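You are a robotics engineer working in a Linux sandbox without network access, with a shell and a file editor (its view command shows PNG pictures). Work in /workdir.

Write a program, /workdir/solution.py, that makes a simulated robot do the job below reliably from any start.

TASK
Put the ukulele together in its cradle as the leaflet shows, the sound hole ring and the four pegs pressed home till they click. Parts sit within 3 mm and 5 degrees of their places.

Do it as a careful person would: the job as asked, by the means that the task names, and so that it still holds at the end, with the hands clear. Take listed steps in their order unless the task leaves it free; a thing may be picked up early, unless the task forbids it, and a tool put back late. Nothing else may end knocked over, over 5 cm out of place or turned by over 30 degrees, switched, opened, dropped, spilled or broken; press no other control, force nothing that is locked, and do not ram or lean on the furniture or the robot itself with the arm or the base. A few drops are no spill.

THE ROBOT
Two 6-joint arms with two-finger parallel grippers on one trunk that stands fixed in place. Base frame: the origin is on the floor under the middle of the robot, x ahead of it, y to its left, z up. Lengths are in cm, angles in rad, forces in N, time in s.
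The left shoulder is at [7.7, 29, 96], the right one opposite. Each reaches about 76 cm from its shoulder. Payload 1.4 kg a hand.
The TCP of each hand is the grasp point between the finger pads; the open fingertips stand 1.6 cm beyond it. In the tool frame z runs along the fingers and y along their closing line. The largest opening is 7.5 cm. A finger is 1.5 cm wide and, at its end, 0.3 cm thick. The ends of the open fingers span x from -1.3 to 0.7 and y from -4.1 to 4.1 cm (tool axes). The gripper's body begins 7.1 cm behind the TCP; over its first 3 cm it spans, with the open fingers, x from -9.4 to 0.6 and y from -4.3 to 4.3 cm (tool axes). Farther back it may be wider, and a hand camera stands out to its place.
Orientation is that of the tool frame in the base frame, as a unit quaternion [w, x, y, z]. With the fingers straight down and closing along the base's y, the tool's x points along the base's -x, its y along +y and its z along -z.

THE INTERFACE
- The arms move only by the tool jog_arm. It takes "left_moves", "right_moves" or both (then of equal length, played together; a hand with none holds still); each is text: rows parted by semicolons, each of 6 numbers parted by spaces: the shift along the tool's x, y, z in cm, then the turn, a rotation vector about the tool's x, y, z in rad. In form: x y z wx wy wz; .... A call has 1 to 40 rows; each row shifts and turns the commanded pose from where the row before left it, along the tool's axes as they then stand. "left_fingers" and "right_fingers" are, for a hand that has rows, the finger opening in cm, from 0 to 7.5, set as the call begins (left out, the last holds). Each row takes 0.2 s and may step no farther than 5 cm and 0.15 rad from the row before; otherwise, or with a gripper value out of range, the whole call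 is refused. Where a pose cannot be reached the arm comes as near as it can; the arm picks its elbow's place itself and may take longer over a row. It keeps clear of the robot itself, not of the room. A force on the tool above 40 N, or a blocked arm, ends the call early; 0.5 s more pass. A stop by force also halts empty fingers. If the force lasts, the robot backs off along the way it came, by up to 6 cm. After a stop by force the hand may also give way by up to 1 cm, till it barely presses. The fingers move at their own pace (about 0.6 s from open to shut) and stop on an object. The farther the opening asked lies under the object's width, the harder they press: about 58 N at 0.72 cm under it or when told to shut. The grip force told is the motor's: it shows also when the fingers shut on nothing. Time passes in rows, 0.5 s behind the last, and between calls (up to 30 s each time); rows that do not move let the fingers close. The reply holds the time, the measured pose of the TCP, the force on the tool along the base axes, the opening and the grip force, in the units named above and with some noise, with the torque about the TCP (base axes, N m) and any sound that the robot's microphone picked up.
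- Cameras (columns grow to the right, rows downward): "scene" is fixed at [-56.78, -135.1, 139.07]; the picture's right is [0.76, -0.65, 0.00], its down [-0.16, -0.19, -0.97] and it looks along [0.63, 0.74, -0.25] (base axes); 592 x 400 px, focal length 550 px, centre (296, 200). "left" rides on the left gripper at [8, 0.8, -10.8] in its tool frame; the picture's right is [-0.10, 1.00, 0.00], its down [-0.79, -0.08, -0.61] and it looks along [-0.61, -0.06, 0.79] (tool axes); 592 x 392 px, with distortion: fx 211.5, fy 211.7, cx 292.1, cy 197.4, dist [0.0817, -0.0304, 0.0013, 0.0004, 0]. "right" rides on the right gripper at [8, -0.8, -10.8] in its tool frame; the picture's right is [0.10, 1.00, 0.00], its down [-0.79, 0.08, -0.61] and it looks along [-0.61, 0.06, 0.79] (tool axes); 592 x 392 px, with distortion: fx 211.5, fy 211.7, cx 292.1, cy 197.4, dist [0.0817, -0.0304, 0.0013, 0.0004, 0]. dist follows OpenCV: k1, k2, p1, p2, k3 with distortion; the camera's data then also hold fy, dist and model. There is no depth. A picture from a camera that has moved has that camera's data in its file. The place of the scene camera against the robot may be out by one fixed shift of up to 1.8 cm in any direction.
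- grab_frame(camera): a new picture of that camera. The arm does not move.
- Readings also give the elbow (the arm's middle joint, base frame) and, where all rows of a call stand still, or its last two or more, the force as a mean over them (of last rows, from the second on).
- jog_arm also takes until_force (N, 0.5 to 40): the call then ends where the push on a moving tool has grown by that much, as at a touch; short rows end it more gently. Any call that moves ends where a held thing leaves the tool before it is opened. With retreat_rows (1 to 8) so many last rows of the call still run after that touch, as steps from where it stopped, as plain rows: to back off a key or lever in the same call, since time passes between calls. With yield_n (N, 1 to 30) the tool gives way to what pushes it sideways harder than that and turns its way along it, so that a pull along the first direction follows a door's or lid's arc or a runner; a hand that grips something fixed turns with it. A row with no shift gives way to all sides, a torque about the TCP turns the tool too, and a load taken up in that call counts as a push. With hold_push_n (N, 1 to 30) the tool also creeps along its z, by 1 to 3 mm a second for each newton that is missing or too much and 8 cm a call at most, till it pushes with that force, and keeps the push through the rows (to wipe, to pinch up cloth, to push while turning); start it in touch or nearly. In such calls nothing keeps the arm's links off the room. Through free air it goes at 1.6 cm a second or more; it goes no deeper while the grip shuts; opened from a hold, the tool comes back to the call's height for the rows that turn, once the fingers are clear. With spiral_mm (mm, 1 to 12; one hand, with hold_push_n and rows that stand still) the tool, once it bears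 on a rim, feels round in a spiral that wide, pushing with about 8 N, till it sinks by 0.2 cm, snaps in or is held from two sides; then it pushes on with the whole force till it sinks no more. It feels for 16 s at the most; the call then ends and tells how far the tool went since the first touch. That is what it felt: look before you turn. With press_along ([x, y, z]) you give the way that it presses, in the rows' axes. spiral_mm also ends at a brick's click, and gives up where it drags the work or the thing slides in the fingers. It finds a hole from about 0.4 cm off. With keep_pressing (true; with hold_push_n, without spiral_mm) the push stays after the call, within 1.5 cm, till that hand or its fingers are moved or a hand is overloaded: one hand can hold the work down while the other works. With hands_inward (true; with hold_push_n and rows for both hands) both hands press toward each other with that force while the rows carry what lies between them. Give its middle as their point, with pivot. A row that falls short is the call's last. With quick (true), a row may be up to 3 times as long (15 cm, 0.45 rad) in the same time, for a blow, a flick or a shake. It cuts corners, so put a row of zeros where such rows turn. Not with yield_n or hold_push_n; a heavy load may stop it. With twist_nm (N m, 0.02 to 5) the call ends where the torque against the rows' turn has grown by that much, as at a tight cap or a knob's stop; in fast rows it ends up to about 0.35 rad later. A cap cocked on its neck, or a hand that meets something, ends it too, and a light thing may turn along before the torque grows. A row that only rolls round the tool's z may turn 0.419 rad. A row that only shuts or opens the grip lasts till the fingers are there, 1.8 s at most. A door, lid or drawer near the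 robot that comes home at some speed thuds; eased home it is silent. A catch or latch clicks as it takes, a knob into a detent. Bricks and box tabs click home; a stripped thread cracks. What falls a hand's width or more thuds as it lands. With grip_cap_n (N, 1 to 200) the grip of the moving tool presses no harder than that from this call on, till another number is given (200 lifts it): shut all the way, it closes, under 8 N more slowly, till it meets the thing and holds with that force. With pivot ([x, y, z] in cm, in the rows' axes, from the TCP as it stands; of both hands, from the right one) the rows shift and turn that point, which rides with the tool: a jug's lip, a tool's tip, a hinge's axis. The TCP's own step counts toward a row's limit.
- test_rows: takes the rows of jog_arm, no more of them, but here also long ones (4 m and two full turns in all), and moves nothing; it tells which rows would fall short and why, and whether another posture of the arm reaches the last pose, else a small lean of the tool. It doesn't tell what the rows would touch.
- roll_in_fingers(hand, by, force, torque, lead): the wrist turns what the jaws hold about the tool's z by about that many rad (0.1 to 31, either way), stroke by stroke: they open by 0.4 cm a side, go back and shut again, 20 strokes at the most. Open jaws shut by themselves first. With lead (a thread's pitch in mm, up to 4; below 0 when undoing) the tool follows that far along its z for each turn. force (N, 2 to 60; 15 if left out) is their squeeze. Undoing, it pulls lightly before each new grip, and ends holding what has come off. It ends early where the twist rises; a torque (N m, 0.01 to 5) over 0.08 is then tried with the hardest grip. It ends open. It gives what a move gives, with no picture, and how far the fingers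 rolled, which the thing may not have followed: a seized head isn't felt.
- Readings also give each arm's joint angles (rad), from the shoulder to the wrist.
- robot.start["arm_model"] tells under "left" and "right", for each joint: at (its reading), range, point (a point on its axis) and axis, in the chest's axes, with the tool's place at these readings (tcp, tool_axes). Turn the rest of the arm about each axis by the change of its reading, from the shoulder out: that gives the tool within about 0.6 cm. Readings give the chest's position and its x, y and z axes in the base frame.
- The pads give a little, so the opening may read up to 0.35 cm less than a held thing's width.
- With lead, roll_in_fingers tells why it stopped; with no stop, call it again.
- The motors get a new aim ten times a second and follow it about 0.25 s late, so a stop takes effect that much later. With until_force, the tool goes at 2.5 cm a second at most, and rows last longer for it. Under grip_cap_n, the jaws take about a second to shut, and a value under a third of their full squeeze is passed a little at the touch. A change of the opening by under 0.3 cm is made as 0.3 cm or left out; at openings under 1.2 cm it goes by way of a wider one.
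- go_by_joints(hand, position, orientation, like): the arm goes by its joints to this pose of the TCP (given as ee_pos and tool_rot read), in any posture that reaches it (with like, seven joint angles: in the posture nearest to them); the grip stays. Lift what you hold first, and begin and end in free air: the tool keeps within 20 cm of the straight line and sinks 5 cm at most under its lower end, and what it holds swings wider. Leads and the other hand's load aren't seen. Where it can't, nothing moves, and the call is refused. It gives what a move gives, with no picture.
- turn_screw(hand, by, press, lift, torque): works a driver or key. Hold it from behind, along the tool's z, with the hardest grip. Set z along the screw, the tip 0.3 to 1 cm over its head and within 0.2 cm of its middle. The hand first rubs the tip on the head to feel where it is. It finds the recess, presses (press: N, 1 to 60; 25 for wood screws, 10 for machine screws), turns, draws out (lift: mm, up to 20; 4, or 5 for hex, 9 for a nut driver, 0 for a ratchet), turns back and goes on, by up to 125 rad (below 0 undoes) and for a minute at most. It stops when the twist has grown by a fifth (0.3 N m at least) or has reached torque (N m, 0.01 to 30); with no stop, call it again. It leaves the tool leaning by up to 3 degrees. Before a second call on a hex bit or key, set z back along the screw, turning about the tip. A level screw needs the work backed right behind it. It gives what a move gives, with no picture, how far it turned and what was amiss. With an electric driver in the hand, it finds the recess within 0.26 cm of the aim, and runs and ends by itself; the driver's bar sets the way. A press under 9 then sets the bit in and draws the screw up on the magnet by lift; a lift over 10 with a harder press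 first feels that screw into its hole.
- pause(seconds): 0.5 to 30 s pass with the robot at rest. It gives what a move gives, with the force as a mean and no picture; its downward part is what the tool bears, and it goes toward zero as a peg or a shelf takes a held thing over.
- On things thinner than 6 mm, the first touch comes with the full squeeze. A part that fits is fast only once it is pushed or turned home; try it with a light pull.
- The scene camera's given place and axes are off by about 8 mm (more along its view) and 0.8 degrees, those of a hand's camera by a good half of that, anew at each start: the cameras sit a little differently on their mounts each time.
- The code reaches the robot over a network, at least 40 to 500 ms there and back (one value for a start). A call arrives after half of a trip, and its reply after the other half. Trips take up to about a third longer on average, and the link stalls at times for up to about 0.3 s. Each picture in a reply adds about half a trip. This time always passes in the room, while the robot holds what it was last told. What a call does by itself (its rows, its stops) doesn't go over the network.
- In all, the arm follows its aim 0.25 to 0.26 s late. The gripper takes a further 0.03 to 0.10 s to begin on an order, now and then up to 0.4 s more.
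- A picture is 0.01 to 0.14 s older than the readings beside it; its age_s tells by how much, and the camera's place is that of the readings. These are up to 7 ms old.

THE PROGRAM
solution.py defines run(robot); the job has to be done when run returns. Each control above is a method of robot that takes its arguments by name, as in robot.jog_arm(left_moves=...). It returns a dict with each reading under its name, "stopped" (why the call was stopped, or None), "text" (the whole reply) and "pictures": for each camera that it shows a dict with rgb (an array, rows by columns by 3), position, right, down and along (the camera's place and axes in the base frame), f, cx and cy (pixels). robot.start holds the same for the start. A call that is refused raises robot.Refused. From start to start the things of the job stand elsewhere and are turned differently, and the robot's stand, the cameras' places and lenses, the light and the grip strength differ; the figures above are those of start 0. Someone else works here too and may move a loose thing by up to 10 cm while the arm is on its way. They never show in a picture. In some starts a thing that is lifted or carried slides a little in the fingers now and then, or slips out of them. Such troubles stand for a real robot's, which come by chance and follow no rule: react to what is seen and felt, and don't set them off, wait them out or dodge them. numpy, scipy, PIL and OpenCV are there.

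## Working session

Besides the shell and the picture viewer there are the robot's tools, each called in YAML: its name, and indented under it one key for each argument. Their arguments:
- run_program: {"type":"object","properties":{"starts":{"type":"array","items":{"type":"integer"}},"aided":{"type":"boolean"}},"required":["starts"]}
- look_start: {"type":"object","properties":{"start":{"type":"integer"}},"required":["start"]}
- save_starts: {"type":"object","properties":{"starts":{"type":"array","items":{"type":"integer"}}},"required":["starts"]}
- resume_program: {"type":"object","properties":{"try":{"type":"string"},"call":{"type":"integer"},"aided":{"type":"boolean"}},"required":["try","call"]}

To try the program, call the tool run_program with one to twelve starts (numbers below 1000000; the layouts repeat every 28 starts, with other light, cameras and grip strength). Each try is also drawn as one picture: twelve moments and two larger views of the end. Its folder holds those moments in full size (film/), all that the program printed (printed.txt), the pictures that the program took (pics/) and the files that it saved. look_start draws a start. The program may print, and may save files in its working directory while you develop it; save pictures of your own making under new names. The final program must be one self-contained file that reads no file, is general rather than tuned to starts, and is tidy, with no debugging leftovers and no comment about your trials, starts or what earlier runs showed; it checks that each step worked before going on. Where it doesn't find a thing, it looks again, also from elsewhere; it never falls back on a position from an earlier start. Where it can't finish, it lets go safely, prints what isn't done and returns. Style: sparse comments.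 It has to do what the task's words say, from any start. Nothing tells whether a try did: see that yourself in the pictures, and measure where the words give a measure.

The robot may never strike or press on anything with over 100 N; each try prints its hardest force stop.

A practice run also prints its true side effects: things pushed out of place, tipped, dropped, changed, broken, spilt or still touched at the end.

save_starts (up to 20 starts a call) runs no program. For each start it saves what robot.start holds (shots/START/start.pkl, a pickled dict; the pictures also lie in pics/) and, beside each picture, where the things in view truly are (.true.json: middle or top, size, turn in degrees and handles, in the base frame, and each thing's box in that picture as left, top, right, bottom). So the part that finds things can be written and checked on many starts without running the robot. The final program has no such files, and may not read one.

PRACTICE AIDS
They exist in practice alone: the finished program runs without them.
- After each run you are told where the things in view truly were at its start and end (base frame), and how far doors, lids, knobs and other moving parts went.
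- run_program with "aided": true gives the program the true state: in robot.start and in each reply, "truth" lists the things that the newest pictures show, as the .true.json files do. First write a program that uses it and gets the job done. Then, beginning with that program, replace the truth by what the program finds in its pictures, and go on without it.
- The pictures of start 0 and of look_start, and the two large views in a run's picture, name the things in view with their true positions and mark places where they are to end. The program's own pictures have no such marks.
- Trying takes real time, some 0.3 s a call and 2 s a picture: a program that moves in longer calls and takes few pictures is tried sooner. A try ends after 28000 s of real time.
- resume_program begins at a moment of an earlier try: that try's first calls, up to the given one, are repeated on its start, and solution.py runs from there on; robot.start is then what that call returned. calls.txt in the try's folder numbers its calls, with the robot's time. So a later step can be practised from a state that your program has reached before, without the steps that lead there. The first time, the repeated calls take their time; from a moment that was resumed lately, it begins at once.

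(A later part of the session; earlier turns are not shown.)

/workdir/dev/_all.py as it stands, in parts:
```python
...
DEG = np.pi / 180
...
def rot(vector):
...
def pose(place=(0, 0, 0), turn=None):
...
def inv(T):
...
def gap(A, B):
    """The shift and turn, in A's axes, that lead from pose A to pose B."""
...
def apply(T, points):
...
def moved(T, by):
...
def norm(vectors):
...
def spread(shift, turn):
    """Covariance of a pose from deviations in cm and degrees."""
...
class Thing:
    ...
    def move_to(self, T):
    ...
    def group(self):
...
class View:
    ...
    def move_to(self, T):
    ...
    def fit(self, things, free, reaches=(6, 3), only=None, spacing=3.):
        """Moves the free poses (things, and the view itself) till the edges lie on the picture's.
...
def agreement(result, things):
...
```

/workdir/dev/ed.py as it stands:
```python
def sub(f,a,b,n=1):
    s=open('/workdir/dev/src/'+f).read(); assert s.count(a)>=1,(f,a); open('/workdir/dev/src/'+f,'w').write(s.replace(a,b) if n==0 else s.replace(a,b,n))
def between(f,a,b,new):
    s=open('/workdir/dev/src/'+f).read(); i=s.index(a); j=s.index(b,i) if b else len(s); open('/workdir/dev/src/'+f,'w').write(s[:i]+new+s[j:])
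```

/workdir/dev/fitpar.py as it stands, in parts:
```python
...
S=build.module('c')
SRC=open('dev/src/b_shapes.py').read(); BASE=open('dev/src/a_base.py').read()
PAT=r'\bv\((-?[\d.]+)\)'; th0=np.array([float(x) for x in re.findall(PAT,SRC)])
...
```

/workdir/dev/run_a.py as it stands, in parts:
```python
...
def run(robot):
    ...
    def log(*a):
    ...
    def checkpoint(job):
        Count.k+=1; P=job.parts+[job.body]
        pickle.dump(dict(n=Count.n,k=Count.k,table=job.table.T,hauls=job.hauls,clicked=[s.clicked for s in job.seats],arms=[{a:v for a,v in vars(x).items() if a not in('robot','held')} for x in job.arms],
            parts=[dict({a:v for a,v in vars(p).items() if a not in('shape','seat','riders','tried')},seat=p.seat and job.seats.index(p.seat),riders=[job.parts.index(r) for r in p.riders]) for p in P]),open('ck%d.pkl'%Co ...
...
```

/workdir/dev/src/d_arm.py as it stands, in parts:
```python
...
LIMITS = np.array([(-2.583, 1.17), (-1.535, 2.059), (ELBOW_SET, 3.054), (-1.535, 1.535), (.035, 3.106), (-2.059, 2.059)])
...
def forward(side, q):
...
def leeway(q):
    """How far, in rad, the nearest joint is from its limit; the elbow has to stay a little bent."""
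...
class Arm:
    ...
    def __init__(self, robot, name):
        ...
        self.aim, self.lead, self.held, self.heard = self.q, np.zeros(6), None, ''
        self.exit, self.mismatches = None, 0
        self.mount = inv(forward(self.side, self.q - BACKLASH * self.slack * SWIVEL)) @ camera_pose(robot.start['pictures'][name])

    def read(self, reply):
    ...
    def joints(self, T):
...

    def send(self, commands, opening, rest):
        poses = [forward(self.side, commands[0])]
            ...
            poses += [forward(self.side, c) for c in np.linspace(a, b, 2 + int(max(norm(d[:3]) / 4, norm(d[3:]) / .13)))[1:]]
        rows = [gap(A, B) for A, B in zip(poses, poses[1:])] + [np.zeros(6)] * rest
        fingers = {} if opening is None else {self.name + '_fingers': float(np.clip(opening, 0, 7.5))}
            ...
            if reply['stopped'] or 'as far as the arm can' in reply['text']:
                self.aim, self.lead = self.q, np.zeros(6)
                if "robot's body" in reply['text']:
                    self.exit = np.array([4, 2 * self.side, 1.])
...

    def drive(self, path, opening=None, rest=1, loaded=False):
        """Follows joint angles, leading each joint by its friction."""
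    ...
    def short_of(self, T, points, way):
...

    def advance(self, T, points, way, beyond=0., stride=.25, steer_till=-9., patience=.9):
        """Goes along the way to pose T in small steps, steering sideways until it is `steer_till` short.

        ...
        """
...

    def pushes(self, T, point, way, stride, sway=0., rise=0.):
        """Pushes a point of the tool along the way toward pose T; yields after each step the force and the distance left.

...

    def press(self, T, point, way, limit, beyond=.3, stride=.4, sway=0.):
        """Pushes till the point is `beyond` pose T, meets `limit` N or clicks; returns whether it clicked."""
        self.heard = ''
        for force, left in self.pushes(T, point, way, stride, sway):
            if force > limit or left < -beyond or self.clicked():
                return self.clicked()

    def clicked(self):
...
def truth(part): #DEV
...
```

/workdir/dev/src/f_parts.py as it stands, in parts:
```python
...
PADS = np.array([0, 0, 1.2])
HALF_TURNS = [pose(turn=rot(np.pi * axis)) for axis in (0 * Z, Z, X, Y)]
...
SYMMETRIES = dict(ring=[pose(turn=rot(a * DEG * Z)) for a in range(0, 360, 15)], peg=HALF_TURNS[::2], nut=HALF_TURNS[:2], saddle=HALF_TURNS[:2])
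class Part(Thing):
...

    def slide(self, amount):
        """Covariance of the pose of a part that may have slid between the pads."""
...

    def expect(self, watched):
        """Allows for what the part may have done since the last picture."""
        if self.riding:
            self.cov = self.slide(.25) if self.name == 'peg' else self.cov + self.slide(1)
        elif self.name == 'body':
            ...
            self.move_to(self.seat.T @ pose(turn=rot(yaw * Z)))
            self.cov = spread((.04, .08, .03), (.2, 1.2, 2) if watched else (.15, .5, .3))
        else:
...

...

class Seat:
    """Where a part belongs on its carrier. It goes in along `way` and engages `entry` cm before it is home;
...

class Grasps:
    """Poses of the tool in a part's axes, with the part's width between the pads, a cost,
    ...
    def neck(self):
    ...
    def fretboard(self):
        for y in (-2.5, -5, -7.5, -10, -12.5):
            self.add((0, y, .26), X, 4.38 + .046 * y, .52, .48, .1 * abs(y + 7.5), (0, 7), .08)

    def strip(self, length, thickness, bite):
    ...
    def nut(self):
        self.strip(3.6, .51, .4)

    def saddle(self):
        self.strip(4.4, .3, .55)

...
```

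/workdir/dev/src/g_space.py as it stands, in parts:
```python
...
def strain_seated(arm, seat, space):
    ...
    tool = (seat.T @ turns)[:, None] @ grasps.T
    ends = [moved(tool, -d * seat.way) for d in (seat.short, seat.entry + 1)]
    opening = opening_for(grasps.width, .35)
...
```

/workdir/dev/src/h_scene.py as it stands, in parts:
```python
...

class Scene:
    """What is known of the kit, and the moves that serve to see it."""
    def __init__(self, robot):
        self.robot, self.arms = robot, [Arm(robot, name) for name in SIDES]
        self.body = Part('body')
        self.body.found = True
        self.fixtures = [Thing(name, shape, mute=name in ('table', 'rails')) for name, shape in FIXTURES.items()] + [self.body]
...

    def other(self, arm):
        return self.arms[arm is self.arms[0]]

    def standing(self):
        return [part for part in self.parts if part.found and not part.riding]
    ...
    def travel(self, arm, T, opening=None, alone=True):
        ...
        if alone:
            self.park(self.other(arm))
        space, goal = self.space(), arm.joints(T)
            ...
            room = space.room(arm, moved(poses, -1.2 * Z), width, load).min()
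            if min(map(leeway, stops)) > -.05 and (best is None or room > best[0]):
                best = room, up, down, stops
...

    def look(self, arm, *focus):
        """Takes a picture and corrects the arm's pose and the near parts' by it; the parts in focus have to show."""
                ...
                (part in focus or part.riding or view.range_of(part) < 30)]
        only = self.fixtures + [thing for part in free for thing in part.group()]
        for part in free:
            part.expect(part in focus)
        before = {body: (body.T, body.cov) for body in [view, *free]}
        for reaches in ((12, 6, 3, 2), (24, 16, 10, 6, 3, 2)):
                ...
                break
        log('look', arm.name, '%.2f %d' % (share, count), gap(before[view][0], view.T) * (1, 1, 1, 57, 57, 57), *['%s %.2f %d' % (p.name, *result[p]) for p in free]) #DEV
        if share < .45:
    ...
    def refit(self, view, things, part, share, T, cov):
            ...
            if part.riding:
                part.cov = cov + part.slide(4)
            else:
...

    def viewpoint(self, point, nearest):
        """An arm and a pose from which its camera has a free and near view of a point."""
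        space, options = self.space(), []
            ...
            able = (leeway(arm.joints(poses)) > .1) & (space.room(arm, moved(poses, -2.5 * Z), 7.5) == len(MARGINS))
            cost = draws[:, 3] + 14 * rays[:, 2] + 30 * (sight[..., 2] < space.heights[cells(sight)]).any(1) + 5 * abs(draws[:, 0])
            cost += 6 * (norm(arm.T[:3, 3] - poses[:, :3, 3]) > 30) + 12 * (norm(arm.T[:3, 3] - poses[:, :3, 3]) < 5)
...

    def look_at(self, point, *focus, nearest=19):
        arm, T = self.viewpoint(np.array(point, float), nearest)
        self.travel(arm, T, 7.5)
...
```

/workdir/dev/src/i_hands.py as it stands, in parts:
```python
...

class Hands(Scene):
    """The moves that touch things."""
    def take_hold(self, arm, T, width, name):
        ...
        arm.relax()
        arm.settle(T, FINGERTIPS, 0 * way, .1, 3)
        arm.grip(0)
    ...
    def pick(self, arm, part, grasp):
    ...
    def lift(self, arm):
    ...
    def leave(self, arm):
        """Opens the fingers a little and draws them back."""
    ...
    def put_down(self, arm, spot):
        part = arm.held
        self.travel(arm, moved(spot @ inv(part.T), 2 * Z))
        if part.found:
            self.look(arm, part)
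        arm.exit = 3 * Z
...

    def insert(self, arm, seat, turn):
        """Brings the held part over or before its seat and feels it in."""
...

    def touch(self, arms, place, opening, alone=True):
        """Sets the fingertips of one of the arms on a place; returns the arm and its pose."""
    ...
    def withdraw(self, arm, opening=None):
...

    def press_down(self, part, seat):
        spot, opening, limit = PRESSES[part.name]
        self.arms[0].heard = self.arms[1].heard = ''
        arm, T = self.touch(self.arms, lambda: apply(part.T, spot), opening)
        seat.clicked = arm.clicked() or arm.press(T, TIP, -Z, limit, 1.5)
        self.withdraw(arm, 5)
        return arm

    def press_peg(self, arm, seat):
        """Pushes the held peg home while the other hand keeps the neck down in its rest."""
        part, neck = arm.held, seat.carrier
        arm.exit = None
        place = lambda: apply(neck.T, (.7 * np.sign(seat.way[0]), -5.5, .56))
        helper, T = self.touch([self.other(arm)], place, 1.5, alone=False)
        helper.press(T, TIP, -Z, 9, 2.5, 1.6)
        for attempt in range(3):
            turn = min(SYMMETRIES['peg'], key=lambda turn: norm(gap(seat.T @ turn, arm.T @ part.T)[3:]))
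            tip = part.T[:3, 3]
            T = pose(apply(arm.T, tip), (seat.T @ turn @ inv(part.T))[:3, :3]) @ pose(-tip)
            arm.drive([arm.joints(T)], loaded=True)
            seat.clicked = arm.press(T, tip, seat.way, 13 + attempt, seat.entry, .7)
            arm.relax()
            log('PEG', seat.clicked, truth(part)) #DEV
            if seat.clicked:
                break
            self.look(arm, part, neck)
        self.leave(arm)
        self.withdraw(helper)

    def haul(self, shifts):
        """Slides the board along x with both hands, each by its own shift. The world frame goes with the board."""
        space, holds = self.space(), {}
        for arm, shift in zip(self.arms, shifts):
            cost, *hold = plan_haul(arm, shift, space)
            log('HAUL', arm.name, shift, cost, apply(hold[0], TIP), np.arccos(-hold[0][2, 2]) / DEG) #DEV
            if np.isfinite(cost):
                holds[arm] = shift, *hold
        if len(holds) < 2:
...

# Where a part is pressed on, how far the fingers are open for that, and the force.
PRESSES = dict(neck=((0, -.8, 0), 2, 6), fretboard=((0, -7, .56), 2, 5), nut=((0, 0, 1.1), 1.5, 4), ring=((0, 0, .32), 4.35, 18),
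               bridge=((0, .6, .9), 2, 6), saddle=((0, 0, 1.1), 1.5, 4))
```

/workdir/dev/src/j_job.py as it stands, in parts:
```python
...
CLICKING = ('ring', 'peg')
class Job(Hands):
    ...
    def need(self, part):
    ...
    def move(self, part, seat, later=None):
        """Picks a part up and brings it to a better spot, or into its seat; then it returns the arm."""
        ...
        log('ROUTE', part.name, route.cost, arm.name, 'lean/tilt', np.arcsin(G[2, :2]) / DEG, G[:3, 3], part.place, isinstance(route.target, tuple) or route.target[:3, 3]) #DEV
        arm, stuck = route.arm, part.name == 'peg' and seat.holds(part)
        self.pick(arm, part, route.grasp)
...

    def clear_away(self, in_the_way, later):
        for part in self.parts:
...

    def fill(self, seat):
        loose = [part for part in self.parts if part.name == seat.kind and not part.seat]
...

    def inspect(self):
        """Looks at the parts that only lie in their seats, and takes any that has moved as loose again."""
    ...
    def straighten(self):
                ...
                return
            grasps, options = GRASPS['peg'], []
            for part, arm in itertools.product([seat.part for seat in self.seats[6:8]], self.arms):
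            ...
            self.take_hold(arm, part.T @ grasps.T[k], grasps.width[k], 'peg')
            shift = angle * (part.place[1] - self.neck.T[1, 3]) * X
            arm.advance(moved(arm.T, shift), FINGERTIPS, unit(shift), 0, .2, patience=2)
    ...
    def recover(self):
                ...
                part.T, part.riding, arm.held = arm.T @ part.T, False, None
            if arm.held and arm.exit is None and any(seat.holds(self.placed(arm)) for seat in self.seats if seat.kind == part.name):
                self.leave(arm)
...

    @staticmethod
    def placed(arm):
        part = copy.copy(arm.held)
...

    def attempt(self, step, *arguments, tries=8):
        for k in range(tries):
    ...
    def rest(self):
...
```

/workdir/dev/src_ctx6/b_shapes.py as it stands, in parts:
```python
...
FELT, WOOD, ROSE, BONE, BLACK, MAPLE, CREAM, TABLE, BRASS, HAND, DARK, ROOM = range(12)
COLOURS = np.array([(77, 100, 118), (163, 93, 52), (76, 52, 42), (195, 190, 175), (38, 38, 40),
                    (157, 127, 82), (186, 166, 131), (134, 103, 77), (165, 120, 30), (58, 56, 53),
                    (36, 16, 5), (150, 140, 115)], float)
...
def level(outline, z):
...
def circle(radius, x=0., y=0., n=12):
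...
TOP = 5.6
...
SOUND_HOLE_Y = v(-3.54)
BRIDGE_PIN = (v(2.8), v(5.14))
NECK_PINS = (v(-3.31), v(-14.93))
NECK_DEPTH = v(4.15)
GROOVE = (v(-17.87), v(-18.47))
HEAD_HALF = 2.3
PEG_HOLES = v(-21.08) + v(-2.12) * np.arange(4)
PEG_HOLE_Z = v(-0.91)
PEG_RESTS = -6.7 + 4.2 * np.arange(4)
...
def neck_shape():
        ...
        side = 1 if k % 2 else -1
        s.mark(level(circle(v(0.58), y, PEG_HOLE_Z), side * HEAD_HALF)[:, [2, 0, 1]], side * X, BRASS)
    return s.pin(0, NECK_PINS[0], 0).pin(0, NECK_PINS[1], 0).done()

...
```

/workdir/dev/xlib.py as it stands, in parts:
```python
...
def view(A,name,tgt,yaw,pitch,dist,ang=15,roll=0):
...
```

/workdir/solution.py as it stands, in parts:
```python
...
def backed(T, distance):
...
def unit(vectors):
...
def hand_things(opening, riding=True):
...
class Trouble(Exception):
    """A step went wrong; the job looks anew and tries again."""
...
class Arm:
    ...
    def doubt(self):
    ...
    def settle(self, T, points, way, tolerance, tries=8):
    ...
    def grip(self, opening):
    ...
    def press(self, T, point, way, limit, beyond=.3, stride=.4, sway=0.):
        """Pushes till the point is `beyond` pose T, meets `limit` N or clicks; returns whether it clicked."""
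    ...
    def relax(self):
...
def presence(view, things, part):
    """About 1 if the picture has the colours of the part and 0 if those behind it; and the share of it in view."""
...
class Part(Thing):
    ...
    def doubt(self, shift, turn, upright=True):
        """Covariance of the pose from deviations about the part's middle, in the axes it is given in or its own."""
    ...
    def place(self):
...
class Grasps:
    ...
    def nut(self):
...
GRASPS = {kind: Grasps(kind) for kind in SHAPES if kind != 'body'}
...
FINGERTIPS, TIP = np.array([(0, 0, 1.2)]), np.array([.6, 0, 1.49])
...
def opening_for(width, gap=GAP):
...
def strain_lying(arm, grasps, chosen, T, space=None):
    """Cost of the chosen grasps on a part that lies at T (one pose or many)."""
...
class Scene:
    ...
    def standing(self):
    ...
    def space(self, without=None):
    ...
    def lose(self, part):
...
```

```bash
cd /workdir/dev; cp -r src src_036; grep -h '^look' ../runs/036_start1[34]/log.txt | grep -o 'neck [0-9.]* [0-9]*' | awk '$3>30{print int($2*10)/10}' | sort -n | uniq -c; grep -h '^gripped' ../runs/036_start*/log.txt | cut -c1-90 | sort | awk 'NR%3==0' | head -30
cat > e1.py <<'EOF'
from ed import sub, between
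# ---- arm
sub('d_arm.py', "        self.exit, self.mismatches = None, 0\n", "        self.exit, self.mismatches, self.partner = None, 0, None\n")
between('d_arm.py', "    def send(self", "        rows = [gap", '''    def steps(self, a, b):
        """Tool poses from joint angles a to b, each within one row of the last."""
        d = gap(forward(self.side, a), forward(self.side, b))
        if norm(d[:3]) < 4.5 and norm(d[3:]) < .14:
            return [forward(self.side, b)]
        return self.steps(a, (a + b) / 2) + self.steps((a + b) / 2, b)

    def send(self, commands, opening, rest):
        commands = np.clip(commands, LIMITS[:, 0] + .005, LIMITS[:, 1] - .005)
        poses = [forward(self.side, commands[0])] + [T for a, b in zip(commands, commands[1:]) for T in self.steps(a, b)]
''')
sub('d_arm.py', "                self.aim, self.lead = self.q, np.zeros(6)\n                if \"robot",
 "                for arm in (self, self.partner) if reply['stopped'] else (self,):\n                    arm.read(reply)\n                    arm.aim, arm.lead = arm.q, np.zeros(6)\n                if \"robot")
between('d_arm.py', "    def advance(self", "    def pushes(", '''    def advance(self, T, points, way, beyond=0., stride=.25, steer_till=-9., patience=.9, bearing=0 * Z, until=lambda: False):
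        """Goes along the way to pose T in small steps, steering sideways until it is `steer_till` short.

        Ends `beyond` past T, or where the tool has stood still while its command went on by `patience`.
        A push along `bearing` is left as it is. Returns whether the tool was held back.
        """
        mark, stalled = self.short_of(T, points, way), 0
        while True:
            T = moved(T, -self.short_of(T, points, bearing) * bearing)
            left = self.short_of(T, points, way)
            log('  adv', left, stalled, (apply(self.T, points) - apply(moved(T, -left * way), points)).mean(0), apply(self.T, points).mean(0), gap(T, self.T)[3:] / DEG, truth(self.held)) #DEV
            if left < mark - .12:
                mark, stalled = left, 0
            if left < .04 - beyond or stalled > patience or until():
                return stalled > patience
            onward = min(stride, max(left + beyond, .15))
            stalled += onward
            here, ahead = self.joints(np.array([moved(T, -d * way) for d in (left, left - onward)]))
            self.drive([self.aim + ahead - here + .8 * (here - self.q) * (left > steer_till)], loaded=True)

''')
sub('d_arm.py', '''        """Pushes till the point is `beyond` pose T, meets `limit` N or clicks; returns whether it clicked."""
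        self.heard = ''
        for force, left in self.pushes(T, point, way, stride, sway):
            if force > limit or left < -beyond or self.clicked():
                return self.clicked()
''', '''        """Pushes till the point is `beyond` pose T, meets `limit` N or clicks."""
        self.heard = ''
        for force, left in self.pushes(T, point, way, stride, sway):
            if force > limit or left < -beyond or self.clicked():
                return
''')
# ---- shapes
sub('b_shapes.py', "(165, 120, 30)", "(155, 140, 52)")
sub('b_shapes.py', "PEG_HOLES = v(-21.08) + v(-2.12) * np.arange(4)\nPEG_HOLE_Z = v(-0.91)", "PEG_HOLES = v(-21.18) + v(-2.09) * np.arange(4)\nPEG_HOLE_Z = v(-0.92)")
sub('b_shapes.py', "        s.mark(level(circle(v(0.58), y, PEG_HOLE_Z), side * HEAD_HALF)[:, [2, 0, 1]], side * X, BRASS)\n",
 "        bushing, bore = (level(circle(r, y, PEG_HOLE_Z), side * HEAD_HALF)[:, [2, 0, 1]] for r in (v(0.58), v(0.36)))\n        s.mark(bushing, side * X, BRASS, bore).mark(bore, side * X, DARK)\n")
# ---- parts
between('f_parts.py', "    def slide(self", "    def expect(", '''    def slide(self, shift, turn):
        """Covariance of the pose of a part that may have slid between the pads."""
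        R = self.T[:3, :3].T
        A = np.block([[R, R @ np.cross(np.eye(3), PADS - self.T[:3, 3])], [np.zeros((3, 3)), R]])
        return A @ spread((shift, .03, shift), (.6, turn, .6)) @ A.T

''')
sub('f_parts.py', "self.slide(.25) if self.name == 'peg' else self.cov + self.slide(1)", "self.slide(.04, .35) if self.name == 'peg' else self.cov + self.slide(.1, 4)")
sub('f_parts.py', "(.2, 1.2, 2) if watched", "(.2, .6, 2) if watched")
sub('h_scene.py', "part.slide(4)", "part.slide(.4, 16)")
sub('f_parts.py', "4.38 + .046 * y, .52, .48,", "4.38 + .046 * y, .52, .38,")
sub('f_parts.py', "self.strip(3.6, .51, .4)", "self.strip(3.6, .51, .27)")
sub('f_parts.py', "self.strip(4.4, .3, .55)", "self.strip(4.4, .3, .42)")
between('f_parts.py', "class Seat:", "class Grasps:", '''# How far a part may seem off its place, along the seat's axes and in degrees: to be home, and to be on its way there.
HOME = dict(fretboard=(.4, .45, .22, 3), nut=(.16, .3, .2, 10), bridge=(.35, .35, .22, 4), saddle=(.35, .3, .2, 8))
STARTED = dict(neck=(.6, .6, .7, 5), fretboard=(.25, .3, .42, 3), nut=(.7, .25, .4, 12), ring=(.3, .3, .75, 7),
               bridge=(.25, .25, .42, 5), saddle=(.25, .2, .4, 8), peg=(3.6, .55, .55, 15))


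class Seat:
    """Where a part belongs on its carrier. It goes in along `way` and engages `entry` cm before it is home.
    `probes` are the points of the part that have to meet."""

    def __init__(self, kind, carrier, T, entry, probes, way=-Z):
        self.kind, self.carrier, self.local, self.entry = kind, carrier, T, entry
        self.probes, self.local_way = np.array(probes, float), way
        self.part, self.clicked, self.presses = None, False, 0

    @property
    def T(self):
        return self.carrier.T @ self.local

    @property
    def way(self):
        return self.T[:3, :3] @ self.local_way

    def turn_of(self, T):
        """Of the ways round that the part may sit, the nearest to a pose."""
        return min(SYMMETRIES.get(self.kind, [np.eye(4)]), key=lambda turn: norm(gap(self.T @ turn, T)[3:]))

    def misfit(self, part):
        """How far a part's middle is off its place along the seat's axes, and by how many degrees it is turned."""
        angles = gap(self.T @ self.turn_of(part.T), part.T)[3:] * (1, 1, self.kind != 'ring')
        return np.r_[apply(inv(self.T), part.place) - part.middle, norm(angles) / DEG]

    def holds(self, part, limits=STARTED):
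        return (abs(self.misfit(part)) < limits[self.kind]).all()


def seats_of(body, neck, bridge):
    """In the leaflet's order."""
    seats = [Seat('neck', body, pose((0, -12, TOP)), NECK_DEPTH, [(0, 0, -NECK_DEPTH), (0, 1.5, -NECK_DEPTH)]),
             Seat('fretboard', neck, pose(), .52, [(0, y, 0) for y in NECK_PINS]),
             Seat('nut', neck, pose((0, np.mean(GROOVE), -.32)), .84, [(-1.8, 0, 0), (1.8, 0, 0)]),
             Seat('ring', body, pose((0, SOUND_HOLE_Y, TOP)), .78, [(0, 0, -.78)]),
             Seat('bridge', body, pose((0, BRIDGE_PIN[1], TOP)), .52, [(-BRIDGE_PIN[0], 0, 0), (BRIDGE_PIN[0], 0, 0)]),
             Seat('saddle', bridge, pose((0, -.51, .3)), .5, [(-2.2, 0, 0), (2.2, 0, 0)])]
    for k in (0, 2, 1, 3):
        T = pose((0, PEG_HOLES[k], PEG_HOLE_Z)) @ HALF_TURNS[k % 2] @ pose((4.38 - HEAD_HALF) * X)
        seats.append(Seat('peg', neck, T, 4.38, [(0, 0, 0)], X))
    return seats


''')
sub('g_space.py', "for d in (seat.short, seat.entry + 1)]", "for d in (dict(ring=.6, peg=.9).get(seat.kind, .28), seat.entry + 1)]")
# ---- scene
sub('h_scene.py', "        self.body = Part('body')\n", "        self.arms[0].partner, self.arms[1].partner = self.arms[::-1]\n        self.body = Part('body')\n")
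sub('h_scene.py', "    def other(self, arm):\n        return self.arms[arm is self.arms[0]]\n\n", "")
for f in ('h_scene.py','i_hands.py','j_job.py'): sub(f, "self.other(arm)", "arm.partner", 0)
sub('h_scene.py', "            if min(map(leeway, stops)) > -.05 and (best", "            if leeway(stops[1]) > -.05 and (leeway(stops[0]) > -.05 or not up) and (best")
between('h_scene.py', "        before = {body: (body.T, body.cov) for body in [view, *free]}", "        log('look'", '''        before = poses_of([view, *free])
        share, result = self.match(view, things, free)
        count = 0 #DEV
''')
sub('h_scene.py', "        only = self.fixtures + [thing for part in free for thing in part.group()]\n", "")
sub('h_scene.py', "    def look(self, arm, *focus):", '''    def match(self, view, things, free):
        """Fits a view and the free parts; where that is poor, again with a wider reach or with the neck swung in its joint."""
        only = self.fixtures + [thing for part in free for thing in part.group()]
        before, swinging, best = poses_of([view, *free]), self.neck.seat and self.neck in free, (-1,)
        for reaches, swing in [((12, 6, 3, 2), 0), ((24, 16, 10, 6, 3, 2), 0)] + [((12, 6, 3, 2), a) for a in (-1.2, 1.2, -2.4, 2.4) if swinging]:
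            restore(before)
            self.neck.move_to(self.neck.T @ pose(turn=rot(swing * DEG * Z)))
            view.cov = view.cov * (reaches[0] / 12) ** 3
            result = view.fit(things, [view, *free], reaches, only)
            share = agreement(result, {*self.fixtures, *(part for part in free if not part.riding and result[part][0] > .5)})[0]
            score = min(share, result[self.neck][0] if swinging and result[self.neck][1] > 40 else 1)
            if score > best[0] + .04:
                best = score, share, result, poses_of(before)
            if score > .55:
                break
        restore(best[3])
        return best[1:3]

    def look(self, arm, *focus):''')
sub('h_scene.py', '''            for part in free:
                part.move_to(before[part][0])
''', '''            restore(before)
''')
sub('h_scene.py', "class Scene:", '''def poses_of(bodies):
    return {body: (body.T, body.cov) for body in bodies}


def restore(poses):
    for body, (T, cov) in poses.items():
        body.move_to(T)
        body.cov = cov


class Scene:''')
sub('h_scene.py', '''    def viewpoint(self, point, nearest):
        """An arm and a pose from which its camera has a free and near view of a point."""''', '''    def viewpoint(self, point, nearest, along):
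        """An arm and a pose from which its camera has a free and near view of a point, from above or along a direction."""''')
sub('h_scene.py', "cost = draws[:, 3] + 14 * rays[:, 2] + 30", "cost = draws[:, 3] + rays @ (14 * Z if along is None else -45 * along) + 30")
sub('h_scene.py', '''    def look_at(self, point, *focus, nearest=19):
        arm, T = self.viewpoint(np.array(point, float), nearest)''', '''    def look_at(self, point, *focus, nearest=19, along=None):
        arm, T = self.viewpoint(np.array(point, float), nearest, along)''')
EOF
python e1.py; sed -i "s/if a not in('robot','held')/if a not in('robot','held','partner')/" run_a.py
```

```text
      1 0
      2 0.1
      1 0.2
      3 0.3
      2 0.4
      9 0.5
     23 0.6
     53 0.7
     43 0.8
     14 0.9
gripped board 1.60 1.66 [-0.08 -0.01  0.04 -0.07 -0.20 -0.21]
gripped board 2.09 2.00 [ 0.05  0.05  0.05 -0.26  0.06  0.14]
gripped bridge 2.18 2.07 [-0.11 -0.08 -0.11  0.07 -0.23  0.03]
gripped bridge 6.80 6.73 [ 0.11 -0.23 -0.12  0.66  0.18 -0.07]
gripped fretboard 4.04 3.96 [-0.01  0.04 -0.08  0.05 -0.06  0.02]
gripped neck 4.27 4.18 [-0.04 -0.14 -0.10 -0.07  0.18 -0.47]
gripped neck 4.31 4.26 [ 0.09  0.05  0.01  0.07  0.02 -0.09]
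gripped nut 0.51 0.38 [-0.25  0.32 -0.27 -0.67 -0.44 -0.35]
gripped nut 0.51 0.40 [0.03 0.07 0.20 0.36 0.01 0.04]
gripped nut 3.60 3.51 [-0.00 -0.10 -0.02  0.14 -0.32  0.17]
gripped peg 1.90 1.78 [ 0.01  0.03 -0.09 -0.15 -0.07 -0.10]
gripped peg 1.90 1.78 [-0.03  0.05 -0.00 -0.29 -0.08 -0.21]
gripped peg 1.90 1.80 [ 0.03 -0.04 -0.15 -0.02  0.08  0.22]
gripped peg 1.90 1.80 [ 0.06 -0.23  0.26  0.53 -0.02  0.03]
gripped peg 1.90 1.83 [ 0.09 -0.11 -0.10  0.09  0.20 -0.04]
gripped ring 5.60 5.45 [ 0.02  0.01 -0.04  0.21  0.12  0.17]
gripped saddle 0.30 0.17 [-0.01 -0.00  0.06  0.05 -0.02  0.22]
gripped saddle 0.30 0.18 [-0.02 -0.04  0.15  0.17 -0.21  0.01]
```

```bash
cd /workdir/dev; cat > e2.py <<'EOF'
from ed import sub, between
sub('i_hands.py', "class Hands(Scene):", '''# Where a part is pressed on, how far the fingers are open for that, and the force.
PRESSES = dict(neck=((0, -.8, 0), 2, 6), fretboard=((0, -7, .56), 2, 5), nut=((0, 0, 1.1), 1.5, 3), ring=((0, 0, .32), 4.35, 18),
               bridge=((0, .6, .9), 2, 6), saddle=((0, 0, 1.1), 1.5, 3))
# Search patterns: shifts and twists of the wipes; places across a peg hole; sideways leans on a peg that catches.
WIPES = ((0, 0), (1, 0), (-1, 0), (0, 1), (0, -1), (2, 0), (-2, 0), (1, -1), (-1, 1), (3, 0), (-3, 0))
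POKES = ((0, 0), (0, .18), (0, -.18), (.2, .05), (-.2, .05), (.15, .32), (-.15, .32), (.2, -.25), (-.2, -.25))
WOBBLES = ((0, -.15), (0, .1), (.15, -.05), (-.15, -.05), (0, -.25), (0, 0))


class Fit:
    """A held part on its way into a seat."""

    def __init__(self, arm, seat, turn):
        self.arm, self.part, self.seat, self.turn = arm, arm.held, seat, turn

    @property
    def probes(self):
        return apply(self.part.T, self.seat.probes)

    def goal(self, short=0., off=0 * Z, twist=0.):
        """The tool's pose with the part so far short of its place, beside it and twisted."""
        middle = self.seat.probes.mean(0)
        twisted = pose(middle, rot(twist * Z)) @ pose(-middle)
        return moved(self.seat.T @ self.turn @ twisted @ inv(self.part.T), off - short * self.seat.way)

    def left(self):
        return self.arm.short_of(self.goal(), self.probes, self.seat.way)

    def off(self):
        return (apply(self.arm.T, self.probes) - apply(self.goal(self.left()), self.probes)).mean(0)

    def hover(self, clearance, off=0 * Z, tolerance=.04, tries=8):
        self.arm.settle(self.goal(self.seat.entry + clearance, off), self.probes, self.seat.way, tolerance, tries)

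    def advance(self, short, off, twist=0., **options):
        return self.arm.advance(self.goal(short, off, twist), self.probes, self.seat.way, **options)

    def back_out(self, clearance):
        self.arm.relax()
        self.arm.line(moved(self.arm.T, (self.left() - self.seat.entry - clearance) * self.seat.way), .5)


class Hands(Scene):''')
between('i_hands.py', "\n\n# Where a part is pressed on, how far the fingers are open for that, and the force.\nPRESSES = dict(neck=((0, -.8, 0), 2, 6), fretboard=((0, -7, .56), 2, 5), nut=((0, 0, 1.1), 1.5, 4)", None, "")
sub('i_hands.py', "arm.settle(T, FINGERTIPS, 0 * way, .1, 3)", "arm.settle(T, FINGERTIPS, 0 * way, .08, 5)")
between('i_hands.py', "    def insert(self", "    def touch(self", '''    def insert(self, fit):
        """Brings the held part over its seat and feels it in."""
        arm, part, seat = fit.arm, fit.part, fit.seat
        feel = dict(neck=self.sink_neck, nut=self.slide_nut, ring=self.sink_ring).get(part.name, self.wipe_in)
        self.travel(arm, fit.goal(seat.entry + 1.5, -5.5 * X * (part.name == 'fretboard')))
        self.look(arm, part, *[self.neck] * (seat.carrier is self.neck))
        if part.name == 'fretboard':
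            arm.line(fit.goal(seat.entry + 1.2))
        for attempt in range(8 if part.name in ('neck', 'ring') else 3):
            arm.line(fit.goal(seat.entry + .45))
            fit.hover(.45, tolerance=.1, tries=4)
            self.look(arm, part, *[self.neck] * (part.name == 'nut'))
            arm.exit = (seat.entry + 1) * Z
            done = feel(fit, np.cross(self.random.normal(0, .025 * min(attempt, 4), 3), Z))
            log('insert', part.name, attempt, done, fit.left(), fit.off(), truth(part)) #DEV
            if done:
                return
            fit.back_out(.35)
        raise Trouble('the %s does not go in' % part.name)

    def sink_neck(self, fit, off):
        arm, seat = fit.arm, fit.seat
        fit.hover(.35, off)
        fit.advance(seat.entry - .6, off, steer_till=.4, patience=.45)
        arm.relax()
        self.look(arm, fit.part)
        if fit.left() < seat.entry - .3:
            arm.press(fit.goal(), apply(fit.part.T, seat.probes.mean(0) + 2 * Z), seat.way, 4, sway=1.3 * DEG)
        return fit.left() < .3

    def sink_ring(self, fit, off):
        fit.hover(.35, off)
        fit.advance(0, off, stride=.2, steer_till=.5, patience=.55)
        return fit.left() < .6

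    def wipe_in(self, fit, off):
        """Sets the part down beside its seat, which tells the rim's height, and wipes it to and fro till it drops."""
        arm, seat = fit.arm, fit.seat
        ahead = unit(arm.T[:3, 0] * (-1, -1, 0))
        fit.hover(.4, off - .45 * ahead, .06)
        fit.advance(-.3, off - .45 * ahead, stride=.2, patience=.7)
        rim, span = fit.left(), norm(seat.probes[0] - seat.probes[1]) / 2
        dropped = lambda: fit.left() < min(rim - .28, .25)
        for k, (aside, twist) in enumerate(WIPES):
            way = ahead * (-1) ** k
            T = fit.goal(0, off + .38 * way + .07 * aside * np.cross(Z, ahead), .07 * twist / span)
            if arm.advance(T, fit.probes, way, stride=.13, patience=1., bearing=-Z, until=dropped) or dropped():
                fit.advance(-.4, fit.off(), stride=.2, patience=.3)
            log('wipe', k, rim, fit.left(), fit.off(), truth(fit.part)) #DEV
            if dropped():
                return True
        return False

    def slide_nut(self, fit, off):
        """Slides the nut against the fretboard's end, and down along that into the groove."""
        arm, way = fit.arm, fit.seat.T[:3, 1]
        fit.hover(.35, -.45 * way, .06)
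        fit.advance(.55, -.45 * way, stride=.2, patience=.3)
        if not arm.advance(fit.goal(.55, .7 * way), fit.probes, way, stride=.15, patience=.6):
            return False
        against = fit.off() @ way * way
        log('against', fit.left(), fit.off(), truth(fit.part)) #DEV
        for twist in (0, 1.5, -1.5, 0):
            fit.advance(-.15, against, twist * DEG, stride=.15, patience=.25)
            log('twist', fit.left(), fit.off(), truth(fit.part)) #DEV
        return fit.left() < .35

    def thread(self, fit):
        """Finds the hole with the peg's tip."""
        arm, part, seat = fit.arm, fit.part, fit.seat
        self.look(arm, part, self.neck)
        for y, z in POKES:
            fit.hover(1.5, tolerance=.1, tries=4)
            self.look(arm, part, self.neck)
            fit.hover(1.3, y * Y + z * Z, .07)
            arm.exit = -(seat.entry + 1) * seat.way
            fit.advance(seat.entry - 2.2, y * Y + z * Z, patience=.6)
            arm.relax()
            self.look(arm, part, self.neck)
            log('insert peg', y, z, fit.left(), fit.off(), seat.misfit(self.placed(arm)), truth(part)) #DEV
            if seat.holds(self.placed(arm)):
                return
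            fit.back_out(1.5)
        raise Trouble('the peg does not go in')

    def fit_peg(self, fit, started):
        """Pushes the held peg home while the other hand keeps the neck down in its rest."""
        arm, part, seat, helper = fit.arm, fit.part, fit.seat, fit.arm.partner
        if not started:
            self.travel(arm, fit.goal(seat.entry + 2))
        _, T = self.touch([helper], lambda: apply(self.neck.T, (.7 * np.sign(seat.way[0]), -5.5, .56)), 1.5, alone=False)
        helper.press(T, TIP, -Z, 9, 2.5, 1.6)
        if not started:
            self.thread(fit)
        arm.exit, past_step = None, seat.entry - 2
        for limit in (11.3, 12, 12.7):
            line = fit.off()
            for y, z in WOBBLES:
                if fit.left() > past_step:
                    fit.advance(past_step - .1, line + y * Y + z * Z, patience=.5)
                    log('wobble', y, z, fit.left(), fit.off(), truth(part)) #DEV
            arm.press(fit.goal(0, fit.off()), part.T[:3, 3], seat.way, limit, 1.5, .5)
            arm.relax()
            seat.clicked = arm.clicked()
            log('PEG', seat.clicked, truth(part)) #DEV
            if seat.clicked:
                break
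            self.look(arm, part, self.neck)
        self.leave(arm)
        self.withdraw(helper)

    @staticmethod
    def placed(arm):
        part = copy.copy(arm.held)
        part.T = arm.T @ part.T
        return part

''')
between('i_hands.py', "    def press_down(self", "    def haul(self", '''    def press_down(self, part, seat):
        spot, opening, limit = PRESSES[part.name]
        self.arms[0].heard = self.arms[1].heard = ''
        arm, T = self.touch(self.arms, lambda: apply(part.T, spot), opening)
        if not arm.clicked():
            arm.press(T, TIP, -Z, limit, 1.5)
        self.withdraw(arm, 5)
        seat.clicked = seat.kind == 'ring' and arm.clicked()
        return arm

    def pinch(self, parts, chosen, shift=(0, 0, 0)):
        """Grips one of some fitted parts where it sits, by the easiest of the chosen grasps, shifted in the part's axes."""
        grasps, options = GRASPS[parts[0].name], []
        for part, arm in itertools.product(parts, self.arms):
            cost = grasps.cost[chosen] + strain_lying(arm, grasps, chosen, part.T, self.space(part))
            options.append((cost.min(), arm, part, chosen[cost.argmin()]))
        cost, arm, part, k = min(options, key=lambda option: option[0])
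        if np.isinf(cost):
            raise Trouble('the %s cannot be reached' % part.name)
        tool = lambda: part.T @ moved(grasps.T[k], shift)
        self.travel(arm, backed(tool(), 3), opening_for(grasps.width[k]))
        self.look(arm, self.neck)
        self.take_hold(arm, tool(), grasps.width[k], part.name)
        return arm, part

    def centre_nut(self, nut, seat):
        """Pinches the nut together with the neck, which makes their sides flush."""
        nut.move_to(seat.T)
        seat.carrier.riders.append(nut)
        try:
            arm, _ = self.pinch([nut], np.flatnonzero(GRASPS['nut'].final & (GRASPS['nut'].width > 3)), (0, .35, -.55))
        finally:
            seat.carrier.riders.remove(nut)
        self.leave(arm)
        return arm

''')
# ---- job
between('j_job.py', "        arm, stuck = route.arm", "    def clear_away(", '''        arm, started = route.arm, part.name == 'peg' and seat.holds(part)
        turn = seat.turn_of(part.T)
        self.pick(arm, part, route.grasp)
        if not started:
            self.lift(arm)
            if not isinstance(route.target, tuple):
                self.put_down(arm, route.target)
                part.tried = []
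                return None
            turn = route.target[1]
        if part.name == 'peg':
            self.fit_peg(Fit(arm, seat, turn), started)
        else:
            arm.heard = ''
            self.insert(Fit(arm, seat, turn))
            seat.clicked = part.name == 'ring' and arm.clicked()
            self.leave(arm)
        return arm

''')
between('j_job.py', "    def fill(self", "    def inspect(", '''    def work_on(self, part, seat):
        """Presses or centres a part that has started into its seat, twice at most; else moves it."""
        self.need(part)
        seat.presses = seat.presses + 1 if seat.kind in PRESSES and seat.holds(part) and seat.presses < 2 else 0
        if not seat.presses:
            return self.move(part, seat)
        if seat.kind == 'nut' and abs(seat.misfit(part)[0]) > HOME['nut'][0]:
            return self.centre_nut(part, seat)
        return self.press_down(part, seat)

    def fill(self, seat):
        loose = [part for part in self.parts if part.name == seat.kind and not part.seat]
        for _ in range(6):
            part = min(loose, key=lambda part: (not part.found, not seat.holds(part), part.place[0]))
            if not seat.clicked:
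                arm = self.work_on(part, seat)
                if not arm:
                    continue
            log('RELEASED', part.name, seat.clicked, truth(part)) #DEV
            if seat.clicked or part is self.neck or seat.kind in HOME and self.confirm(part, seat):
                part.seat, seat.part, seat.presses, part.found, part.tried = seat, part, 0, True, []
                if part is self.neck:
                    self.look(arm, part)
                else:
                    part.move_to(seat.T)
                    seat.carrier.riders.append(part)
                return
            if seat.kind in CLICKING:
                self.look(arm, part, *[self.neck] * (seat.carrier is self.neck))
        raise Trouble('the %s is not home' % seat.kind)

    def confirm(self, part, seat):
        """Whether a part is home, by a picture from above and one from the side, and two more in case of doubt."""
        riders, focus = seat.carrier.riders, [self.neck] * (seat.carrier is self.neck)
        for _ in range(2):
            part.move_to(seat.T)
            part.flat, part.cov, seen = False, part.doubt(.3, 8), True
            for along in (None, unit(X - .45 * Z)):
                seat.carrier.riders, part.mute = riders + [part] * (part not in riders), True
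                try:
                    view = self.look_at(part.place, *focus, nearest=13, along=along)
                finally:
                    seat.carrier.riders, part.mute = riders, False
                things = self.fixtures + self.standing() + hand_things(view.opening)
                share, count = view.fit(things, [part], (6, 3, 2), part.group(), 2)[part]
                there, shown = presence(view, things, part)
                log('CONFIRM', part.name, share, int(count), there, shown, unit(part.place - (view.T @ view.mount)[:3, 3]), norm(part.place - (view.T @ view.mount)[:3, 3]), seat.misfit(part), gap(seat.T, part.T)[3:] / DEG, truth(part)) #DEV
                snap(view, things) #DEV
                seen = seen and share > .5 and there > .4
            if seen and seat.holds(part, HOME):
                part.move_to(seat.T)
                return True
            if seen and seat.holds(part):
                return False
        if not seen:
            self.lose(part)
        return False

''')
between('j_job.py', "            grasps, options = GRASPS['peg'], []", "            shift = angle", '''            arm, part = self.pinch([seat.part for seat in self.seats[6:8]], np.flatnonzero(GRASPS['peg'].final))
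''')
between('j_job.py', "    @staticmethod\n    def placed", "    def attempt(", "")
sub('j_job.py', '''            part = arm.held
            if part and arm.opening''', '''            part = arm.held
            if part:
                arm.grip(0)
            if part and arm.opening''')
sub('j_job.py', "any(seat.holds(self.placed(arm)) for seat in self.seats if seat.kind == part.name)", "any(seat.holds(self.placed(arm)) for seat in self.seats[6:] if part.name == 'peg')")
EOF
python e2.py; echo "{'all':dict(also=('neck',),troubles=5)}" > cfg.txt; python build.py run_a.py; python -m pyflakes ../solution.py 2>/dev/null | head; grep -n "seat.short\|press_peg\|\.other(" src/*; tail -25 src/i_hands.py | head -40
```

```text
                    if force > 16:
                        break
        finally:
            for arm in self.arms:
                arm.relax()
            after = ends()
            turn = np.cross(unit(before[0] - before[1]), unit(after[0] - after[1]))
            self.rebase(pose(before.mean(0), rot(-turn)) @ pose(-after.mean(0)))
        for arm in self.arms:
            self.leave(arm)
        for arm in self.arms:
            self.look(arm)
            log('HAULED', self.table.T[:2, 3], rotvec(self.table.T[:3, :3])[2] / DEG, arm.errors[:3], truth(self.body)) #DEV

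    def rebase(self, M):
        for arm in self.arms:
            arm.errors = arm.rebased(M)
            arm.unlearn()
        self.table.T, self.views = M @ self.table.T, []
        for part in self.standing():
            if part.floor() == TABLE_Z:
                part.T = M @ part.T
                part.loosen(.5, 2)
            elif part.points[:, 2].min() < -.4:
                self.lose(part)
```

run_program:
  starts: [2,3,5,11]
  aided: true

```text
start 2: the program ran to its end; ended at 1752 s after 1271 calls; force stops 0; side effects: uk saddle is still touched; picture: runs/037_start2/film.png
truly, at the start (base frame, cm): ukulele neck middle [41.5, -19.2, 77.2], turned -90.0 degrees; ukulele fretboard middle [40.0, 25.0, 76.0], turned -90.0 degrees; ebony string nut middle [54.5, 33.5, 76.2], turned -90.0 degrees; ukulele bridge middle [50.6, -8.7, 75.4], turned -41.0 degrees; sound hole ring middle [48.1, 39.8, 75.2], turned -110.0 degrees; friction peg middle [51.3, -35.0, 76.5], turned 0.0 degrees; friction peg middle [55.5, -35.0, 76.5], turned 0.0 degrees; friction peg middle [59.7, -35.0, 76.5], turned 0.0 degrees; friction peg middle [63.9, -35.0, 76.5], turned 0.0 degrees; ukulele body middle [58.0, 13.0, 78.0], turned -90.0 degrees; ukulele work board middle [51.5, -1.0, 76.9], turned -90.0 degrees; yellow patch plug middle [60.5, -45.2, 74.7], turned -90.0 degrees; yellow patch plug middle [60.5, -49.4, 74.7], turned -90.0 degrees; green patch plug middle [60.5, -53.6, 74.7], turned -90.0 degrees; green patch plug middle [60.5, -57.8, 74.7], turned -90.0 degrees
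truly, at the end (base frame, cm): ukulele neck middle [52.4, -13.6, 78.7], turned -92.0 degrees; ukulele fretboard middle [52.7, -6.8, 80.8], turned -92.0 degrees; ebony string nut middle [52.3, -17.5, 80.8], turned 88.0 degrees; ukulele bridge middle [53.5, 17.7, 81.0], turned -92.0 degrees; bridge saddle middle [68.9, 28.3, 74.1], turned -144.0 degrees; sound hole ring middle [53.1, 9.0, 80.3], turned -177.0 degrees; friction peg middle [44.1, -34.9, 76.5], turned -3.0 degrees; friction peg middle [48.2, -35.1, 76.5], turned -5.0 degrees; friction peg middle [52.5, -33.8, 76.4], turned -46.0 degrees; friction peg middle [56.7, -33.9, 76.4], turned -47.0 degrees; blue pedal lead middle [71.4, 45.3, 74.3]; blue patch plug middle [60.5, 47.4, 74.7], turned -90.0 degrees; ukulele body middle [53.3, 12.5, 78.0], turned -92.0 degrees; red patch plug middle [60.5, 51.6, 74.7], turned -90.0 degrees; red pedal lead middle [71.4, 53.7, 74.3]; guitar pickup leaflet middle [54.9, 35.2, 55.8], turned -90.0 degrees

start 3: the program ran to its end; ended at 1554 s after 1272 calls; force stops 0; side effects: none; picture: runs/037_start3/film.png
truly, at the start (base frame, cm): ukulele neck middle [41.5, -24.2, 77.2], turned -90.0 degrees; ukulele fretboard middle [40.0, 20.0, 76.0], turned -90.0 degrees; ebony string nut middle [54.5, 28.5, 76.2], turned -90.0 degrees; ukulele bridge middle [48.0, -24.5, 75.4], turned -168.0 degrees; sound hole ring middle [54.6, 35.3, 75.1], turned -153.0 degrees; friction peg middle [51.3, -40.0, 76.5], turned 0.0 degrees; friction peg middle [55.5, -40.0, 76.5], turned 0.0 degrees; friction peg middle [59.7, -40.0, 76.5], turned 0.0 degrees; friction peg middle [63.9, -40.0, 76.5], turned 0.0 degrees; ukulele body middle [58.0, 8.0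, 78.0], turned -90.0 degrees; ukulele work board middle [51.5, -6.0, 76.9], turned -90.0 degrees
truly, at the end (base frame, cm): ukulele neck middle [52.6, -18.2, 78.7], turned -90.0 degrees; ukulele fretboard middle [52.6, -11.3, 80.8], turned -90.0 degrees; ebony string nut middle [52.4, -22.1, 80.8], turned -90.0 degrees; ukulele bridge middle [52.8, 13.2, 81.0], turned -90.0 degrees; bridge saddle middle [69.4, 25.5, 74.1], turned 12.0 degrees; sound hole ring middle [52.7, 4.5, 80.3], turned 169.0 degrees; friction peg middle [46.0, -40.0, 76.5], turned 1.0 degrees; friction peg middle [50.0, -40.0, 76.5], turned -1.0 degrees; friction peg middle [53.8, -40.1, 76.3], turned -25.0 degrees; friction peg middle [58.2, -40.1, 76.5], turned -5.0 degrees; blue patch plug middle [60.5, 38.2, 74.7], turned -90.0 degrees; blue patch plug middle [60.5, 42.4, 74.7], turned -90.0 degrees; blue pedal lead middle [71.4, 40.3, 74.3]; ukulele body middle [52.7, 8.0, 78.0], turned -90.0 degrees; red patch plug middle [60.5, 46.6, 74.7], turned -90.0 degrees; red pedal lead middle [71.4, 48.7, 74.3]

start 5: the program ran to its end; ended at 1006 s after 641 calls; force stops 0; side effects: uk nut is still touched; picture: runs/037_start5/film.png
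truly, at the start (base frame, cm): ukulele neck middle [41.5, -9.2, 77.2], turned -90.0 degrees; ukulele fretboard middle [40.0, 35.0, 76.0], turned -90.0 degrees; ebony string nut middle [54.5, 43.5, 76.2], turned -90.0 degrees; ukulele bridge middle [42.2, 13.6, 75.4], turned -176.0 degrees; bridge saddle middle [67.0, 40.4, 75.4], turned 57.0 degrees; sound hole ring middle [58.0, 48.6, 75.4], turned 84.0 degrees; friction peg middle [51.3, -25.0, 76.5], turned 0.0 degrees; friction peg middle [55.5, -25.0, 76.5], turned 0.0 degrees; friction peg middle [59.7, -25.0, 76.5], turned 0.0 degrees; friction peg middle [63.9, -25.0, 76.5], turned 0.0 degrees; green patch plug middle [60.5, -43.6, 74.7], turned -90.0 degrees; yellow patch plug middle [60.5, -39.4, 74.7], turned -90.0 degrees; green patch plug middle [60.5, -47.8, 74.7], turned -90.0 degrees; yellow patch plug middle [60.5, -35.2, 74.7], turned -90.0 degrees; blue patch plug middle [60.5, 53.2, 74.7], turned -90.0 degrees
truly, at the end (base frame, cm): ukulele neck middle [52.8, -3.6, 78.7], turned -91.0 degrees; ukulele fretboard middle [53.0, 3.3, 80.8], turned -91.0 degrees; ebony string nut middle [52.8, -6.9, 82.2], turned -91.0 degrees; ukulele bridge middle [37.4, 13.5, 75.4], turned -178.0 degrees; bridge saddle middle [62.8, 39.7, 75.4], turned 56.0 degrees; sound hole ring middle [54.0, 48.1, 75.4], turned 83.0 degrees; friction peg middle [45.7, -25.3, 76.5], turned 0.0 degrees; friction peg middle [58.2, -25.6, 76.5], turned 0.0 degrees; ukulele work board middle [46.6, 8.7, 76.9], turned -91.0 degrees; ukulele body middle [53.3, 22.5, 78.0], turned -91.0 degrees; ukulele kit leaflet middle [83.5, 2.3, 87.3], turned -91.0 degrees; yellow pedal lead middle [71.4, -37.3, 74.3]; green patch plug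 middle [60.5, -47.8, 74.7], turned -90.0 degrees; green pedal lead middle [71.4, -45.7, 74.3]

start 11: the program ran to its end; ended at 2087 s after 1813 calls; force stops 0; side effects: none; picture: runs/037_start11/film.png
truly, at the start (base frame, cm): ukulele neck middle [41.9, 1.9, 75.7], turned 76.0 degrees; ukulele fretboard middle [45.0, 30.0, 76.0], turned -90.0 degrees; ebony string nut middle [59.5, 38.5, 76.2], turned -90.0 degrees; ukulele bridge middle [56.9, -11.9, 75.4], turned -45.0 degrees; bridge saddle middle [61.9, 35.8, 75.4], turned 61.0 degrees; sound hole ring middle [52.0, 38.5, 75.4], turned -90.0 degrees; friction peg middle [56.3, -29.9, 76.5], turned 0.0 degrees; friction peg middle [60.5, -29.9, 76.5], turned 0.0 degrees; friction peg middle [64.7, -29.9, 76.5], turned 0.0 degrees; friction peg middle [68.9, -29.9, 76.5], turned 0.0 degrees
truly, at the end (base frame, cm): ukulele neck middle [50.5, -8.7, 78.7], turned -93.0 degrees; ukulele fretboard middle [50.9, -1.9, 80.8], turned -93.0 degrees; ebony string nut middle [49.4, -12.6, 80.7], turned -93.0 degrees; sound hole ring middle [51.4, 13.9, 80.3], turned 178.0 degrees; friction peg middle [48.6, -15.5, 79.5], turned -93.0 degrees; friction peg middle [48.4, -19.7, 79.5], turned -93.0 degrees; friction peg middle [53.8, -17.8, 79.5], turned 87.0 degrees; friction peg middle [56.6, -30.4, 76.5], turned -2.0 degrees; ukulele work board middle [44.8, 3.7, 76.9], turned -91.0 degrees; ukulele body middle [51.5, 17.4, 78.0], turned -91.0 degrees; yellow patch plug middle [65.5, -40.2, 74.7], turned -90.0 degrees; yellow patch plug middle [65.5, -44.4, 74.7], turned -90.0 degrees; green patch plug middle [65.5, -48.6, 74.7], turned -90.0 degrees; yellow pedal lead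 middle [76.4, -42.3, 74.3]; ukulele kit leaflet middle [88.7, 3.0, 87.3], turned -93.0 degrees; green patch plug middle [65.5, -52.8, 74.7], turned -90.0 degrees
```

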